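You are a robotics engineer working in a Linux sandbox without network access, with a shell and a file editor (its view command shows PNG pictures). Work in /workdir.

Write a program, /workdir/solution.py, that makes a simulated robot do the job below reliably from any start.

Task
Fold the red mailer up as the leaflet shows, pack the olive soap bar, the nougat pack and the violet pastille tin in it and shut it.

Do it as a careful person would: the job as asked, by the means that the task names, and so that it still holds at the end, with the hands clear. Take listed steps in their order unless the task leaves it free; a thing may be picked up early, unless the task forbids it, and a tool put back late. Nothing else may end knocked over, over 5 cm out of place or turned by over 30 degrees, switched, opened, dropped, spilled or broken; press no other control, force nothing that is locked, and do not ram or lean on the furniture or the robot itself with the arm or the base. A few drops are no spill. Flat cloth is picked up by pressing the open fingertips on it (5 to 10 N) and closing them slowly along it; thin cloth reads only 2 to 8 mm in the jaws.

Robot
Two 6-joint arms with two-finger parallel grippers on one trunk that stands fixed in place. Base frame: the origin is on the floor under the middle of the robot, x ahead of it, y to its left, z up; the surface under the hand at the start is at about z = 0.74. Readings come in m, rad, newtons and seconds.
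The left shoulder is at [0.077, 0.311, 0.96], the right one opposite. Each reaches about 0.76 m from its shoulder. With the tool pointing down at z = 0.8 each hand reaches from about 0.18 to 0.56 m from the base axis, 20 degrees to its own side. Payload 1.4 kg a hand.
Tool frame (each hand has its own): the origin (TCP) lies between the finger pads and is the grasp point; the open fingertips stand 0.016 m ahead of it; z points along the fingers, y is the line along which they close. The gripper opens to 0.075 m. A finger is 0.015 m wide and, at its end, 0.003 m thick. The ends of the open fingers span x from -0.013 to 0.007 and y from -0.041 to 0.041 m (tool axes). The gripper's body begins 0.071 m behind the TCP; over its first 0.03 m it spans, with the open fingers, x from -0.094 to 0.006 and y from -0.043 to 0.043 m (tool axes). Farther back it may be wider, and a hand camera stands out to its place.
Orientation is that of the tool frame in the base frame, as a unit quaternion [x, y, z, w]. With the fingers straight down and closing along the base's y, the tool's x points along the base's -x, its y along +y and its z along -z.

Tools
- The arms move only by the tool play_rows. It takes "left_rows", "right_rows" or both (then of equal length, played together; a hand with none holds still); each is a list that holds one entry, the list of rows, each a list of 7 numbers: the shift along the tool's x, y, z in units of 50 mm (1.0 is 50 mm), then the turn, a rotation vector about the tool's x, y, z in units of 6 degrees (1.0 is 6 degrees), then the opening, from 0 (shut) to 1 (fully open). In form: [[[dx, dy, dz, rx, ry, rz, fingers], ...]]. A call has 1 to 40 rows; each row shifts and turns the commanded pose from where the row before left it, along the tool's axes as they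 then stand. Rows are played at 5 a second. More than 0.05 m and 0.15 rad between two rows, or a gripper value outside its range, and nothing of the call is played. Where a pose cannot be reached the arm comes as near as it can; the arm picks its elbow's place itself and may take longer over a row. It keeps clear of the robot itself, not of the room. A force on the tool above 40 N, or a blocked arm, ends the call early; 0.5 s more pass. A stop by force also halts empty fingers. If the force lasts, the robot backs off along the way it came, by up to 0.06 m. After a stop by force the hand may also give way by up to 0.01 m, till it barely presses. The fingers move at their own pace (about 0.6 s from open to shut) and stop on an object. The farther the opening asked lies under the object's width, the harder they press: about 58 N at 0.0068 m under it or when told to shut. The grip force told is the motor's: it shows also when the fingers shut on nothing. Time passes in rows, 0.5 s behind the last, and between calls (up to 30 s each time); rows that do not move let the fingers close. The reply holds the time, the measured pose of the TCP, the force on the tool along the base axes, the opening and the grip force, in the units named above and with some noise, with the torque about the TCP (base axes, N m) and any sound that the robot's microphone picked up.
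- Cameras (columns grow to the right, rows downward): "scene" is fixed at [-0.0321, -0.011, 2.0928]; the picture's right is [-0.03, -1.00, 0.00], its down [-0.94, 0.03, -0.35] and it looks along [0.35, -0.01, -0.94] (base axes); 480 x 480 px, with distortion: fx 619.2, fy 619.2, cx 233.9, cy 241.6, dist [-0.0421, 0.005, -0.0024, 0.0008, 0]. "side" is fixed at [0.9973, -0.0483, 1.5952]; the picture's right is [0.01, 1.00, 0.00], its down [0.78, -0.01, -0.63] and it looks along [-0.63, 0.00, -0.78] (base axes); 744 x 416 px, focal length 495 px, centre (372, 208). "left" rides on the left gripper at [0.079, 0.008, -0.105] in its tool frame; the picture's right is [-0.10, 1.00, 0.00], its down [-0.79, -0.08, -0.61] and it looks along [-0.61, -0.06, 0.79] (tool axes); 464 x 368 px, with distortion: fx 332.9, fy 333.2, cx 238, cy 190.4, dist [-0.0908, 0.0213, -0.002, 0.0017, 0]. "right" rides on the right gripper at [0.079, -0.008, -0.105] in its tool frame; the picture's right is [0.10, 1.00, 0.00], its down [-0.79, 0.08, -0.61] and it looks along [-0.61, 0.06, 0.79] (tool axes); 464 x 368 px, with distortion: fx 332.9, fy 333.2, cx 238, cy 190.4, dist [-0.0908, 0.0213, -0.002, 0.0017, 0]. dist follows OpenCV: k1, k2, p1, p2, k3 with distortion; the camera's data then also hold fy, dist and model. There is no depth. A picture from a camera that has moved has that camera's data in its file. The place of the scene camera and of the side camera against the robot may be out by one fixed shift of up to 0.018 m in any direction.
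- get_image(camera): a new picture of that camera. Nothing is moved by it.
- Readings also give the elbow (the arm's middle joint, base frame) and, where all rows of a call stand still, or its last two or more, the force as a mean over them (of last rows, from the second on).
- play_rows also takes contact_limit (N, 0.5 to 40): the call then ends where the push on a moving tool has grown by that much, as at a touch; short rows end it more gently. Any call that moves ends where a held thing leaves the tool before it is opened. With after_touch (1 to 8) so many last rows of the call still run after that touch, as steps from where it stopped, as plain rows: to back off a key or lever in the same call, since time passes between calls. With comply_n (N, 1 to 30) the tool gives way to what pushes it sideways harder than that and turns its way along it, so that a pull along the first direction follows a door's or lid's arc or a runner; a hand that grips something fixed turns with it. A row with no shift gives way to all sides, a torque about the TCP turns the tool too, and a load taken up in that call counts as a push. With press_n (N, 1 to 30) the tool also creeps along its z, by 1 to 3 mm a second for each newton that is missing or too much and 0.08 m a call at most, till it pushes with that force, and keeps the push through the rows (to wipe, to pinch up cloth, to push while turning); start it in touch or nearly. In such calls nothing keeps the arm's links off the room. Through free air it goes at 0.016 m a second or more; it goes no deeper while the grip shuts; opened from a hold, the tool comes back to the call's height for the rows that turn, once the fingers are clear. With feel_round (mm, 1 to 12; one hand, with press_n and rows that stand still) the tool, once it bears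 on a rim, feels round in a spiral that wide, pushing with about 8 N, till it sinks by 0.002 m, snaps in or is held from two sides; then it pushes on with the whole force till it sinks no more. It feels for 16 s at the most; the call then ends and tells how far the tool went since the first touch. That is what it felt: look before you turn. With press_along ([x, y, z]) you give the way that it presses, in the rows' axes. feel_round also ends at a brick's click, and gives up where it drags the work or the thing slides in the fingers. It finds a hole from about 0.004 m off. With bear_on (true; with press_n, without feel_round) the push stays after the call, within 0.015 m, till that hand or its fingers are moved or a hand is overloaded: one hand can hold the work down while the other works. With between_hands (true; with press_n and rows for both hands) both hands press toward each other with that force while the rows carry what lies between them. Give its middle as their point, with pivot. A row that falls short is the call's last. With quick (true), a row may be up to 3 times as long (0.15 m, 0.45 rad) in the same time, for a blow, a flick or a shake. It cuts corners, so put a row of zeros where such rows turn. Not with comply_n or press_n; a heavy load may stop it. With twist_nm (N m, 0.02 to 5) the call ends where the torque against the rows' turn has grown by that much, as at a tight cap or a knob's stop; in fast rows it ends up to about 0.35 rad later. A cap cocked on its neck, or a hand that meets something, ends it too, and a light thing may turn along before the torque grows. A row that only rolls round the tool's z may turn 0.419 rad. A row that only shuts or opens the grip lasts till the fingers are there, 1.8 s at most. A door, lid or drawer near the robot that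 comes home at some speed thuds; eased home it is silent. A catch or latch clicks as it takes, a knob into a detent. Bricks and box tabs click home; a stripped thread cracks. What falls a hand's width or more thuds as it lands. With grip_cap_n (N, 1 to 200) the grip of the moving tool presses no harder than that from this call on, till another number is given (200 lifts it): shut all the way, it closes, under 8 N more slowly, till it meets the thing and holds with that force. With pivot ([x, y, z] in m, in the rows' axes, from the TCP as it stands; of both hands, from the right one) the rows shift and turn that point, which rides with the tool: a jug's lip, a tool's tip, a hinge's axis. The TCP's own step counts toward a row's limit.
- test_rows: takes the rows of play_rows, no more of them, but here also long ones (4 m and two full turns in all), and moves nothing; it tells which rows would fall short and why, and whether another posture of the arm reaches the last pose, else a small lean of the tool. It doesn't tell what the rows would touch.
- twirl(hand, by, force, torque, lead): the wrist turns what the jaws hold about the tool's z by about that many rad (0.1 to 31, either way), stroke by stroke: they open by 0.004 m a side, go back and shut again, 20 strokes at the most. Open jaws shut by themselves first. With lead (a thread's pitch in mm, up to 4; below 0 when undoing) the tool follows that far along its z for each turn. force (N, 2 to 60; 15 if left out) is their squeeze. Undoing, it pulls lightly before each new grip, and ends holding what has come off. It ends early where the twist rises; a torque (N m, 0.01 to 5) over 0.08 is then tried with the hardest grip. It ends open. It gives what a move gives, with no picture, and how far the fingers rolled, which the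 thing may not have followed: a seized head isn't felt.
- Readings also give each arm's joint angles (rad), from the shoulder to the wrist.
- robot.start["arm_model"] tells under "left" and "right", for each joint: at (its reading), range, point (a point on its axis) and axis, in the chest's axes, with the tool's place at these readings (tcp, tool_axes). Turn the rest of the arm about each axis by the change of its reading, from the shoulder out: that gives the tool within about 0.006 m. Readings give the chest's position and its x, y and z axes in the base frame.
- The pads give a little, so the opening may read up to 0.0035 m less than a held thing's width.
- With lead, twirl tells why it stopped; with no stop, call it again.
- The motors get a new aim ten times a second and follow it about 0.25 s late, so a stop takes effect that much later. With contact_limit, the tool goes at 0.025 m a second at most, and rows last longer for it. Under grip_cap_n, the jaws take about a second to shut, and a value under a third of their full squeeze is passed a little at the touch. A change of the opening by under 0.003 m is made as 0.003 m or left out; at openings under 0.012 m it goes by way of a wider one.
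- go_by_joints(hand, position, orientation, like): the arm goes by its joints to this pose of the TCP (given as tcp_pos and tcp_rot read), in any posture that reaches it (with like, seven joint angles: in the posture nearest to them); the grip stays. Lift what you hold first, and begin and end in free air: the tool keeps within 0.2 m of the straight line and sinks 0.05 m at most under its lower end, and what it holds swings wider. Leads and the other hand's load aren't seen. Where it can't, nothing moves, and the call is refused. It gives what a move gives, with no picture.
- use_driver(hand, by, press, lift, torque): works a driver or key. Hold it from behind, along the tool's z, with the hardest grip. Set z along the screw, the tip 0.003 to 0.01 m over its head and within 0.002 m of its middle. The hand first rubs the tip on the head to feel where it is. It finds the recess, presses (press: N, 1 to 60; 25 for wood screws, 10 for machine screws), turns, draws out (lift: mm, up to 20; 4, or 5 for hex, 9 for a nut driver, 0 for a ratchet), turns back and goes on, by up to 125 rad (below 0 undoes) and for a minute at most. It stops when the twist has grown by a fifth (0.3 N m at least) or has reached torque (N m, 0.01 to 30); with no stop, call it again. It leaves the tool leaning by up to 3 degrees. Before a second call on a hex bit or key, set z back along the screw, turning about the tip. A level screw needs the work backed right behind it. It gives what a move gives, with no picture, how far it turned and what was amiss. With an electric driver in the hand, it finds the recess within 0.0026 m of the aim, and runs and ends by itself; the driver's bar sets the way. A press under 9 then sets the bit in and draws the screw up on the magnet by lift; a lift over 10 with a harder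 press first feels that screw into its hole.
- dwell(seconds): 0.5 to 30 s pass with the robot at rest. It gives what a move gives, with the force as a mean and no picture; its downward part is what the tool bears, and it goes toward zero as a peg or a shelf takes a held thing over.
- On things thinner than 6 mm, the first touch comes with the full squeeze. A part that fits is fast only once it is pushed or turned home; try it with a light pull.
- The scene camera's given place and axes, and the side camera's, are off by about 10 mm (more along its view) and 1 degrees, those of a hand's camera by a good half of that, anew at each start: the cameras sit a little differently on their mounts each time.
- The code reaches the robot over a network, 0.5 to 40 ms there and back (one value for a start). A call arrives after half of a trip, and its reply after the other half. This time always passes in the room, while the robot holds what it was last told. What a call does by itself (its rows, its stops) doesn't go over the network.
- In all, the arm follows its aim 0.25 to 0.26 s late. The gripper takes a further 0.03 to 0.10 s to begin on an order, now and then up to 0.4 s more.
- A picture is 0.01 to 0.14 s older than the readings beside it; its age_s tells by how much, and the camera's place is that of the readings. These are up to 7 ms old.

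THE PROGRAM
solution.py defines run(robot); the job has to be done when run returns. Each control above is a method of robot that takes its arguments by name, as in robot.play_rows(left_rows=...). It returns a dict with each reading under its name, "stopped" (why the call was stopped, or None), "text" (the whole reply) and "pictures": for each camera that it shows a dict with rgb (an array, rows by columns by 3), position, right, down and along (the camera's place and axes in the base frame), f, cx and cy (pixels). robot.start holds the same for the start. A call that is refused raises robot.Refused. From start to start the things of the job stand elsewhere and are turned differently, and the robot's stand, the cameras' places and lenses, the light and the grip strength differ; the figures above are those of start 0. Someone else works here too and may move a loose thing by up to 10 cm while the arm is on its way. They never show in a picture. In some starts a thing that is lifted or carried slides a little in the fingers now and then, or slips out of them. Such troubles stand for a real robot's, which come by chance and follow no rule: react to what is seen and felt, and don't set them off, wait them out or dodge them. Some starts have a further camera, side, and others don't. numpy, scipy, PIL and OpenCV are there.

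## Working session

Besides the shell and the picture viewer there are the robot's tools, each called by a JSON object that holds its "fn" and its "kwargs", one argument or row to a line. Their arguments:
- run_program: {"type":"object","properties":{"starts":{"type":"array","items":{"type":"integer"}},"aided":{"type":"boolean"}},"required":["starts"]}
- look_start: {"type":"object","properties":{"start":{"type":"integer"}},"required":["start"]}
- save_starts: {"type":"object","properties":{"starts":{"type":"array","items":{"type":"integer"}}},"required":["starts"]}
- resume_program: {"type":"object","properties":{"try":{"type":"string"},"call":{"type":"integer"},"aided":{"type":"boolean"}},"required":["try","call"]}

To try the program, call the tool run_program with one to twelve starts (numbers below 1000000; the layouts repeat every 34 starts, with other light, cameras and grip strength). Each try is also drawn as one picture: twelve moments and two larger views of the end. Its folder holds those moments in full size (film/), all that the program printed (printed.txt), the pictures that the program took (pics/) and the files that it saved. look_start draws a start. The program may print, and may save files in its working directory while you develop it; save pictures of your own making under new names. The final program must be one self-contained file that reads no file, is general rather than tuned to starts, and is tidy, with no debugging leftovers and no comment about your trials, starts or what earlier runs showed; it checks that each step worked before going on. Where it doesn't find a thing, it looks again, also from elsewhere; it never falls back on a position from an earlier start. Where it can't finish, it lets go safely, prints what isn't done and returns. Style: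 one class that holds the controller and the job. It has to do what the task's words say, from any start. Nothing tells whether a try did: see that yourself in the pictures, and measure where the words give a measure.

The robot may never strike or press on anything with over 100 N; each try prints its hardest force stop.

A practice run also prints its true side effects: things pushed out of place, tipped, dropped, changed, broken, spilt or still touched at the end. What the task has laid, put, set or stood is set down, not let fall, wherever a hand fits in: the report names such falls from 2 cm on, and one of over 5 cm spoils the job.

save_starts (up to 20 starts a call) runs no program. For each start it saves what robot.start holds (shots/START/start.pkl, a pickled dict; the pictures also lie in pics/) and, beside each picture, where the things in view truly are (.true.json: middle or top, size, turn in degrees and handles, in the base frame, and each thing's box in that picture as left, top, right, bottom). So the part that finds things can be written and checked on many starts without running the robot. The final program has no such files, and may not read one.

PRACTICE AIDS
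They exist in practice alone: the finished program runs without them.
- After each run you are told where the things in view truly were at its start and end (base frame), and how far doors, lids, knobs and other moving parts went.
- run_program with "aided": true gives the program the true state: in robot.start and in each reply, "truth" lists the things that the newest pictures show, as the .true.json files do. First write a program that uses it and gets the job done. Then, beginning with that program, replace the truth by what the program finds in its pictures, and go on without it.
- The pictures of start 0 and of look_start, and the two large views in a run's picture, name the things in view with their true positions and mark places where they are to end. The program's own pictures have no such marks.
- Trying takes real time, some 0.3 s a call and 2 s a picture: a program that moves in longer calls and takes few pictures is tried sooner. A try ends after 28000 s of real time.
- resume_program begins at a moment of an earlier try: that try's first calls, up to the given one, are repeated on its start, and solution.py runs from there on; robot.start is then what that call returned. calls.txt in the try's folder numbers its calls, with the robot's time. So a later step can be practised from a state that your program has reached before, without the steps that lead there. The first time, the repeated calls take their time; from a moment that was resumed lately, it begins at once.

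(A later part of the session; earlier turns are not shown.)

```bash
cd /workdir && cat dev/harness.py dev/full.py dev/off.py dev/ed.py; cat tmp/g1.py tmp/g2.py
```

```text
# ======================= dev harness =======================
import pickle, time, os, traceback, builtins
def f3(a): return '['+' '.join('%.4g'%(round(float(x),4)) for x in np.ravel(a))+']'
ABBR={'front wall':'front','back wall':'back','tuck flap':'flap','lid':'lid','olive soap bar':'soap bar','violet pastille tin':'pastille tin'}
for _s in SIDE:
    for _a,_b in (('front ear','front ear'),('back ear','back ear'),('outer wall','outer'),('wall top','top'),('inner wall','inner'),('lid wing','wing')): ABBR[_s+' '+_a]=_s+' '+_b
SHORT={n:(''.join(w[0] for w in n.split()).upper() if ' ' in n else n) for n in PANELS}
class Abort(Exception): pass
class Counting:
    def __init__(s,robot,job,n0): s.r=robot; s.n=n0; s.start=robot.start; s.job=job
    def __getattr__(s,k):
        f=getattr(s.r,k)
        if k=='Refused': return f
        def g(**kw):
            s.n+=1; return f(**kw)
        return g
class Dev(MailerJob):
    until=None; max_mishaps=3; spy=()
    def __init__(self,robot,state=None):
        global print
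        self.logf=open('log.txt','w'); self.T={}; self.age={}; self.states={}; self.views=[]; self.fits=[]; self.shown={}; self.nstep=0; self.mishaps=0
        super().__init__(Counting(robot,self,0))
        if state: self.__dict__.update(state['d']); self.robot.n=state['n']; self.mishaps=0; self.nstep-=1
        self.take(robot.start); print=lambda *a:(builtins.print(*a),self.log('!!',*[str(x)[:170] for x in a]))
    def log(self,*a):
        self.logf.write('#%d '%self.robot.n+' '.join(f3(x) if isinstance(x,(np.ndarray,list)) else '%.4g'%x if isinstance(x,float) else str(x) for x in a)+'\n'); self.logf.flush()
    def take(self,r):
        open('texts.txt','a').write('#%d %s\n%s\n'%(self.robot.n,[k for k in r if not k.startswith(('left','right'))],r.get('text','')[:1500]))
        super().take(r)
        if r.get('pictures'):
            for t in r.get('truth') or []:
                n=t['name'].replace('red mailer ',''); n=ABBR.get(n,n); self.T[n]=t; self.age[n]=self.robot.n
        if r.get('heard'): self.log('~ SOUND',r['heard'])
        if r.get('stopped') or 'out of reach' in r.get('text',''): self.log('~ STOP',(r.get('stopped') or '')[:110],re.findall(r'(\w+) hand out of reach.*?\((row.*?)\)',r['text']).__str__())
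        if 'left_tcp_pos' in r and hasattr(self,'goal'):
            for h in SIDE:
                open('trace.txt','a').write('#%d %s at %s err %s F %s cmdF %s w %.1f\n'%(self.robot.n,h[0],f3(np.round(self.local(self.pose(h)[0])*1000)),f3(np.round(turn('z',-self.box[2])@(self.pose(h)[0]-self._goal(h)[0])*1000)),f3(np.round(turn('z',-self.box[2])@self.force(h))),f3(np.round(turn('z',-self.box[2])@self._goal(h)[3])),self.width(h)*1000)) if self.pose(h)[0][2]<.96 or abs(self.pose(h)[0][1])<.4 else 0
        return r
    def _goal(self,h): return getattr(self,'_ends',{}).get(h,self.goal[h])
    def play(self,paths,*a,**k):
        self._ends={h:(*p[-1],FREE)[:4] for h,p in paths.items()}
        try: super().play(paths,*a,**k)
        finally: self._ends={}
    def command(self,hand,tip,axes,force):
        j,m=self.motor_joints(hand,tip,axes)
        if m<0 and self.robot.n!=getattr(self,'_un',0): self._un=self.robot.n; self.log('~ UNREACH',hand,tip,m,j)
        return super().command(hand,tip,axes,force)
    def look(self,name):
        v=super().look(name); v['n']=self.robot.n
        self.views.append(dict(n=self.robot.n,name=name,pic={k:v[k] for k in v if k not in('light','red_green','red','ground','colour','hidden')},T=dict(self.T),age=dict(self.age))); return v
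    def true_box(self):
        m=self.T['red mailer']; return np.array([*m['centre'][:2],wrap(m['yaw']+90)])
    def fit_mailer(self,views,doubtful,*a,**k):
        before=(self.box.copy(),dict(self.fold)); r=super().fit_mailer(views,doubtful,*a,**k); n0=min(v['n'] for v in views)
        self.fits.append(dict(views=[v['n'] for v in views],doubtful=doubtful,before=before,after=(self.box.copy(),dict(self.fold)),T=dict(self.T),age=dict(self.age)))
        out=[]
        if 'red mailer' in self.T:
            e=self.box-self.true_box(); d=self.box-before[0]; m=self.T['red mailer']
            out.append('e(%.0f %.0f %.0f)'%(e[0]*1e3,e[1]*1e3,wrap(e[2]))*int(max(abs(e[0]+.002),abs(e[1]))>.0025 or abs(wrap(e[2]))>1.5)+' tilt%g'%m['tilt']*int(m['tilt']>1))
            for k in PANELS:
                t=self.T.get(k,{}).get('now'); fresh=self.age.get(k,0)>=n0
                if t is None or k=='floor': continue
                if fresh and (abs(t-self.shown.get(k,0))>3.5 or abs(t-self.fold[k])>9): out.append('%s=%.0f'%(SHORT[k],t)+('/%.0f'%self.fold[k])*int(abs(t-self.fold[k])>3.5)); self.shown[k]=t
                elif not fresh and k in doubtful and len(doubtful)<6: out.append('%s=?/%.0f'%(SHORT[k],self.fold[k]))
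        else: d=self.box-before[0]; out+=['%s/%.0f'%(SHORT[k],self.fold[k]) for k in doubtful if abs(self.fold[k])>5]
        self.log('= B(%.0f %.0f %.0f)'%(self.box[0]*1e3,self.box[1]*1e3,wrap(self.box[2])),'d(%.0f %.0f %.0f)'%(d[0]*1e3,d[1]*1e3,wrap(d[2]))*int(max(abs(d[:2]))>.005 or abs(wrap(d[2]))>3),*filter(None,out)); return r
    def spot(self,name,views,*a,**k):
        p=super().spot(name,views,*a,**k); t=self.T.get(name)
        if p is None: self.log('o',name[:4],'unseen',''.join(v['name'][0] for v in views))
        elif t:
            e=(p[:2]-t['centre'][:2])*1e3; ey=wrap(p[2]-t['yaw']-90,180)*('tin' not in name); inbox=np.abs(self.local(np.array(t['centre']))[:2]).max()<.09
            if max(abs(e))>(9 if len(views)>1 else 4) or abs(ey)>8 or inbox: self.log('o',name[:4],''.join(v['name'][0] for v in views),'e(%.0f %.0f %.0f)'%(*e,ey),*(['in',np.round(self.local(np.array(t['centre']))*1e3),'%.0f'%wrap(t['yaw']+90-self.box[2],180),'t%g'%t['tilt']]*int(inbox)))
        return p
    def mark(self,tag):
        self.states[tag]=pickle.loads(pickle.dumps(dict(n=self.robot.n,d={k:v for k,v in self.__dict__.items() if k not in('robot','logf','states','views','fits','reading','rim','until','max_mishaps','spy')})))
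        pickle.dump(self.states,open('states.pkl','wb'))
    def next_step(self):
        s=super().next_step(); self.nstep+=1; self.mark(str(self.nstep)); self.save()
        what=s and (s[1] and (self.make_room(s[1]) or s) or s)[0]; self.log('>',self.nstep,(what or 'END').replace('the ',''))
        if self.until and what and re.search(self.until,what): raise Abort('until')
        return s
    def recover(self):
        self.mishaps+=1
        for c in self.fixed: self.look(c)
        if self.mishaps>self.max_mishaps: raise Abort('mishaps')
        super().recover()
    def save(self): pickle.dump(self.views,open('views.pkl','wb')); pickle.dump(self.fits,open('fits.pkl','wb'))
    def local(self,p): return turn('z',-self.box[2])@(p-self.at(0,0,0))
    def st(self,tag,h):
        p,R=self.pose(h); self.log(tag,h[0],'at',np.round(self.local(p)*1000,1),'err',np.round(turn('z',-self.box[2])@(p-self.goal[h][0])*1000,1),'F',np.round(turn('z',-self.box[2])@self.force(h),0),'w',self.width(h)*1000)
    def see(self,tag='',*cams):
        n=self.robot.n
        for c in cams or ('side',): self.look(c)
        m=self.T.get('red mailer')
        if m: self.log('  see',tag,'M',np.round(self.local(np.array(m['centre']))*1e3),'%.0f'%wrap(m['yaw']+90-self.box[2]),'t%g'%m['tilt'],*['%s=%.0f'%(SHORT[k],t['now']) for k,t in self.T.items() if k in SHORT and self.age[k]>n and abs(t['now']-self.shown.get(k,0))>2 and self.shown.update({k:t['now']}) is None])
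def run(robot):
    J=Dev(robot,STATE); t0=time.time()
    try: experiment(J)
    except Abort as e: J.log('ABORT',e)
    except Exception: J.log(traceback.format_exc()[-700:])
    J.log('clock',J.reading.get('clock'),'real %.0f cpu %.0f'%(time.time()-t0,time.process_time())); J.save()
def experiment(J):
    J.until=UNTIL; J.do()
# offline job in the state that a run saved: J=state('070_start18','26')
exec(open('/workdir/dev/data.py').read())
def state(run,tag):
    d=sorted(glob.glob('runs/*'+run))[-1]; s=pickle.load(open(d+'/states.pkl','rb'))[tag]
    J=MailerJob(Stub(int(run.split('start')[1])%34)); J.__dict__.update(s['d']); J.dir=d; return J
def views(J,lo,hi):
    out=[]
    for v in pickle.load(open(J.dir+'/views.pkl','rb')):
        if lo<=v['n']<=hi:
            p=v['pic']; rj,w=J.read_joints,J.width; J.read_joints=lambda h:p['joints'][h]; J.width=lambda h:p['width'][h]
            out.append(dict(J.view(v['name'],p),n=v['n'],T=v['T'])); del J.read_joints,J.width
    return out
import re,os
os.chdir('/workdir')
import glob
def sub(a,b,n=1):
    fs=[f for f in sorted(glob.glob('src/*.py')) if a in open(f).read()]; assert fs and (n==0 or sum(open(f).read().count(a) for f in fs)==1),('sub',len(fs),a)
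    for f in fs: t=open(f).read(); open(f,'w').write(t.replace(a,b))
def fn(name,new):
    for f in sorted(glob.glob('src/*.py')):
        t=open(f).read(); m=re.search(r'^(    @staticmethod\n)?    def %s\(.*?(?=\n\n    (def |@static|# ---)|\n*\Z|\n\n\ndef run)'%name,t,re.S|re.M)
        if m: open(f,'w').write(t[:m.start()]+new.strip('\n')+t[m.end():] if new else t[:m.start()].rstrip('\n')+t[m.end():]); return
    assert 0,name
exec(open('/workdir/dev/data.py').read())
import time
L=pickle.load(open('tmp/layouts.pkl','rb'))
def setup(k):
    l=L[k]; J=MailerJob(Stub(k)); J.near,J.left,J.right,J.far=l['near'],l['left'],l['left']-.69,l['far']; J.box=l['box'].copy(); J.goods={n:g.copy() for n,g in l['goods'].items()}
    if k==33: J.far=np.array([(-1,.71),(1,.71)])
    return J
if __name__=='__main__':
  for k in L:
    J=setup(k); out=[]
    for n in GOODS:
        g=J.goods.pop(n); sp=J.free_space(); J.goods[n]=g
        a=J.best_grasp(n,g,[PACKING[n][3]],SIDE,sp); b=a or J.best_grasp(n,g,[15,0,30,42,-15],SIDE,sp)
        if not a: out.append('%s%s:%s'%(n[0],np.round(g,2),b and '%s %.0f %d'%b))
    if out: print(k,*out)
__name__='x'
exec(open('/workdir/tmp/g1.py').read())
SS=pickle.load(open('tmp/stations.pkl','rb'))
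order=list(STATIONS); tot=0
import sys
for k in list(L)[int(sys.argv[1])::2]:
    J=setup(k); J.stations=SS[k]; out=[]
    for i,now in enumerate([('blank','overbend','back'),('left ears',),('right ears',),('right wall',),('left wall',)]):
        later=order[order.index(now[0]):order.index('packing')]
        for rep in range(2):
          for n in GOODS:
            g=J.goods[n]
            if J.clear_of_work(J.outline(n,g),now).min()<.002:
                sp=J.surroundings(n); G=[b for p in (15,30,42,0) for b in [J.best_grasp(n,g,[p],SIDE,sp)] if b]; tot+=1
                try: gr,J.goods[n]=J.free_place(n,G or [('left' if g[1]>0 else 'right',0,15)],sp,now,later); out.append(str(i)+n[0]+('' if G else '!')+('' if gr[0][0]==('r' if n[0]=='n' else 'l') else 'X')+'(%.0f,%.0f)'%tuple(J.goods[n][:2]*100))
                except Hindered: out.append(str(i)+n[0]+'NONE')
        J.box=J.stations[now[-1]]; J.fold.update(front=90,back=85)
        if i>=3:
            s=now[0].split()[0]; J.fold.update({s+' outer':90,s+' top':90,s+' inner':90})
        if i==1: J.fold.update({'left front ear':85,'left back ear':85})
        if i==2: J.fold.update({'right front ear':85,'right back ear':85})
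    J.box=J.stations['packing']
    for n in GOODS:
        if not J.best_grasp(n,J.goods[n],[PACKING[n][3]],SIDE,J.surroundings(n)): out.append('P'+n[0]+('' if J.best_grasp(n,J.goods[n],[15,30,42,0],SIDE,J.surroundings(n)) else '!'))
    print(k,*out,end=' | ')
print(tot)
```

```bash
cd /workdir && cat dev/lg dev/tr dev/tx dev/ang dev/show.py dev/ends.py; ls runs | tail -12; ls runs/074*start15 | head -30; df -h /workdir | tail -1
```

```text
#!/usr/bin/env python3
# lg [RUN] [start] [fromstep]: compact logs, one line per step
import sys,glob,re,os
os.chdir('/workdir'); a=sys.argv[1:]; run=a[0] if a and a[0]!='.' else sorted(os.listdir('runs'))[-1][:3]
for d in sorted(glob.glob(f'runs/{run}_*')):
    if len(a)>1 and a[1]!='.' and d.split('start')[-1] not in a[1].split(','): continue
    t=open(d+'/log.txt').read(); t=re.sub(r'\n#\d+ (?![>!])',' | ',t); t=re.sub(r'(?<![\d])0\.','.',t); t=re.sub(' +',' ',t).replace('> ','')
    L=t.strip().split('\n')
    if len(a)>2: L=L[next((i for i,l in enumerate(L) if re.search(a[2],l)),len(L)-1):]
    print('==',d[5:]); print('\n'.join(l for l in L if not re.fullmatch(r'#\d+ \d+ finding [a-z ]+',l)))
#!/bin/bash
# tr RUN_startN from to [hand letter]
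awk -v a=$2 -v b=$3 -v h=$4 '{n=substr($1,2)+0} n>=a&&n<=b&&(h==""||$2==h)' /workdir/runs/*$1/trace.txt
#!/bin/bash
# tx RUN_startN from to
awk -v a=$2 -v b=$3 '/^#[0-9]+ \[/{n=substr($1,2)+0; if(n>=a&&n<=b)print $1; next} n>=a&&n<=b' /workdir/runs/*$1/texts.txt
#!/usr/bin/env python3
# ang RUN_startN lo hi KEY... : fresh true angles at each picture
import pickle,glob,sys,numpy as np
d=sorted(glob.glob('/workdir/runs/*'+sys.argv[1]))[-1]; lo,hi=int(sys.argv[2]),int(sys.argv[3]); last=None
S=lambda n:(''.join(w[0] for w in n.split()).upper() if ' ' in n else n)
for v in pickle.load(open(d+'/views.pkl','rb')):
    if lo<=v['n']<=hi:
        s=' '.join('%s=%.1f'%(S(k),t['now']) for k,t in sorted(v['T'].items()) if 'now' in t and S(k) in sys.argv[4:] and v['age'][k]>=v['n']-2)
        if s!=last: print(v['n'],s)
        last=s
# show.py RUN_startN:call[,call..] ... : views of the fits that ended at these calls, with fitted (yellow) and true (cyan) outlines
exec(open('/workdir/dev/off.py').read())
import sys
def true_state(f,J):
    m=f['T']['red mailer']; box=np.array([m['centre'][0]-.002,m['centre'][1],wrap(m['yaw']+90)]); fold=dict(f['after'][1])
    for k in fold:
        if k in f['T'] and k!='floor': fold[k]=f['T'][k]['now']
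    return box,fold
def draw(J,v,states,size=260,half=.17):
    c=J.project(v,np.r_[states[0][0][:2],TABLE+.06]); h=half*v['f']/np.linalg.norm(np.r_[states[0][0][:2],TABLE+.06]-v['place']); k=size/2/h
    if v['name'] in SIDE: c=np.array([232,184]); h=232; k=size/2/h
    M=np.array([[k,0,size/2-k*c[0]],[0,k,size/2-k*c[1]]]); im=cv2.warpAffine(v['rgb'][...,::-1].copy(),M,(size,size),flags=cv2.INTER_CUBIC)
    for (box,fold),col in zip(states,((0,255,255),(255,255,0))):
        for n,(R,o) in J.frames(box,fold).items():
            if col[0] and np.abs(J.frames(*states[0])[n][0]-R).max()<.15: continue
            p=J.project(v,PANELS[n][3]@R.T+o)@M[:,:2].T+M[:,2]; cv2.polylines(im,[np.round(p*8).astype('i')],True,col,1,cv2.LINE_AA,3)
    cv2.putText(im,'%d %s'%(v['n'],v['name']),(3,12),0,.4,(255,255,255),1); return im
def last_state(run):
    d=sorted(glob.glob('runs/*'+run))[-1]; return state(run,list(pickle.load(open(d+'/states.pkl','rb')))[-1])
if __name__=='__main__':
    tiles=[]
    for arg in sys.argv[1:]:
        run,calls=arg.split(':'); J=last_state(run); F=pickle.load(open(J.dir+'/fits.pkl','rb'))
        for c in calls.split(','):
            f=min(F,key=lambda f:abs(max(f['views'])-int(c)))
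            tiles+=[draw(J,v,[f['after']]+([true_state(f,J)] if 'red mailer' in f['T'] else [])) for v in views(J,min(f['views']),max(f['views'])) if v['n'] in f['views']]
    while len(tiles)>4 and len(tiles)%4: tiles.append(np.zeros_like(tiles[0]))
    cv2.imwrite('/workdir/tmp/m.png',np.vstack([np.hstack(tiles[i:i+4]) for i in range(0,len(tiles),4)]))
# ends.py RUN [starts] : last scene+side pictures of each start, cropped round the mailer
import sys,glob,os,cv2,numpy as np,pickle
run=sys.argv[1]; want=sys.argv[2].split(',') if len(sys.argv)>2 and sys.argv[2]!='.' else None
tiles=[]
for d in sorted(glob.glob(f'/workdir/runs/{run}_*')):
    n=d.split('start')[-1]
    if want and n not in want: continue
    col=[]
    for cam,h in (('scene',60),('side',75)):
        fs=sorted(glob.glob(d+f'/pics/*_{cam}.png'),key=lambda f:int(os.path.basename(f).split('_')[0]))
        if not fs: col.append(np.zeros((240,240,3),'u1')); continue
        im=cv2.imread(fs[-1]); f=im.astype('f')+4
        red=(np.log(f[...,2]/f[...,1])>.7)&(f[...,2]>50)
        k,lab,st,cen=cv2.connectedComponentsWithStats(cv2.morphologyEx(red.astype('u1'),cv2.MORPH_CLOSE,np.ones((9,9))))
        i=1+st[1:,4].argmax(); x,y=cen[i].astype(int)
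        p=cv2.copyMakeBorder(im,h,h,h,h,0)[y:y+2*h,x:x+2*h]
        col.append(cv2.resize(p,(240,240),interpolation=cv2.INTER_CUBIC))
    t=np.vstack(col); cv2.putText(t,n,(3,16),0,.6,(0,255,255),2); tiles.append(t)
while len(tiles)>6 and len(tiles)%6: tiles.append(np.zeros_like(tiles[0]))
cv2.imwrite('/workdir/tmp/m.png',np.vstack([np.hstack(tiles[i:i+6]) for i in range(0,len(tiles),6)]))
070_start6
071_start15
072_start15
073_start6
074_start14
074_start15
074_start18
074_start2
074_start28
074_start4
074_start6
074_start8
calls.txt
film
film.png
fits.pkl
log.txt
pics
printed.txt
solution.py
states.pkl
texts.txt
trace.txt
views.pkl
/dev/vda        252G  5.7G   76G   7% /
```

```bash
cd /workdir && dev/tr 074_start15 252 266; dev/tx 074_start15 255 260 | cut -c1-250 | head -40; echo; dev/tr 074_start28 488 500
```

```text
#256 l at [-0 174 125] err [0 0 1] F [-0 -1 -1] cmdF [0 0 0] w 52.1
#256 r at [-55 -52 36] err [0 0 0] F [-0 -1 14] cmdF [0 0 0] w 2.3
#257 l at [-28 201 216] err [0 1 0] F [-1 -0 -2] cmdF [0 0 0] w 52.1
#257 r at [-55 -52 36] err [-0 0 0] F [-0 -2 15] cmdF [0 0 0] w 2.3
#258 l at [-28 201 216] err [0 1 0] F [0 -1 -1] cmdF [0 0 0] w 52.1
#258 r at [-71 -61 13] err [-16 -9 -22] F [1 1 5] cmdF [0 0 0] w 21.3
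#259 l at [-28 201 216] err [0 1 0] F [-1 0 -1] cmdF [0 0 0] w 52.1
#259 r at [-78 -94 101] err [-23 -10 -33] F [0 -0 -1] cmdF [0 0 0] w 21.3
#260 r at [-78 -94 101] err [-23 -10 -33] F [-1 -1 -1] cmdF [0 0 0] w 21.3
#255
taken
#256
clock: 564.7
left_tcp_pos: [0.3881, 0.1422, 0.9037]
left_tcp_rot: [-0.117, 0.867, -0.357, 0.326]
left_ft_force: [-0.1, -1.0, -1.4]
left_mean force: [-0.36, -0.45, -0.06]
left_torque: [0.01, 0.02, 0.04]
left_grip_width: 0.0521
left_grip_force: 0.1
left_joint angles: [0.187, -0.04, 0.0, 2.576, -0.339, 1.145, 0.675]
left_elbow: [0.0691, 0.2981, 1.224]
right_tcp_pos: [0.3669, -0.1035, 0.7889]
right_tcp_rot: [0.684, -0.641, -0.26, -0.23]
right_ft_force: [-0.3, -0.9, 14.3]
right_mean force: [-0.36, -1.17, 15.09]
right_torque: [-0.12, -0.17, -0.05]
right_grip_width: 0.0023
right_grip_force: 56.5
right_joint angles: [0.368, 0.483, 0.0, 2.112, 0.318, 0.894, -1.187]
right_elbow: [0.193, -0.2491, 1.1941]
left joints allow a turn about the tool's z of: [2.793, -1.396]
chest position: [-0.0001, 0.0, 0.9602]
chest axes: [[1.0, 0.0, 0.0002], [0.0, 1.0, 0.0], [-0.0002, 0.0, 1.0]]
#257
clock: 566.5
left_tcp_pos: [0.3598, 0.1706, 0.9932]
left_tcp_rot: [-0.115, 0.87, -0.351, 0.327]
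left_ft_force: [-0.7, -0.2, -1.9]
left_torque: [0.0, -0.07, -0.01]
left_grip_width: 0.0521
left_grip_force: 0.0
left_joint angles: [0.094, -0.382, 0.0, 2.414, 0.195, 1.08, 0.604]
left_elbow: [-0.0179, 0.3072, 1.205]
right_tcp_pos: [0.3669, -0.1035, 0.7889]
right_tcp_rot: [0.684, -0.641, -0.261, -0.231]
right_ft_force: [-0.1, -2.1, 15.1]
right_torque: [-0.12, -0.14, -0.01]
right_grip_width: 0.0023

#488 l at [-22 -3 71] err [7 -15 19] F [-3 0 16] cmdF [0 0 0] w 55.7
#489 l at [-21 -2 70] err [7 -14 18] F [-5 2 19] cmdF [0 0 0] w 55.7
#490 l at [-22 -1 68] err [6 -13 17] F [-5 3 21] cmdF [0 0 0] w 55.7
#491 l at [-22 0 65] err [6 -12 14] F [-7 3 24] cmdF [0 0 0] w 55.7
#494 l at [-24 0 65] err [-2 -0 -1] F [-7 2 23] cmdF [0 0 0] w 74.4
#495 l at [-46 79 80] err [-21 47 -84] F [-2 1 0] cmdF [0 0 0] w 74.6
#496 l at [-73 496 277] err [41 -48 47] F [2 -1 1] cmdF [0 0 0] w 74.9
#497 l at [-75 497 279] err [38 -47 49] F [1 -1 1] cmdF [0 0 0] w 74.9
#498 l at [-79 500 279] err [35 -44 49] F [3 -1 1] cmdF [0 0 0] w 74.9
#499 l at [-79 499 279] err [35 -45 49] F [0 -1 1] cmdF [0 0 0] w 74.9
#500 l at [-79 499 279] err [35 -45 49] F [1 -1 -0] cmdF [0 0 0] w 74.9
```

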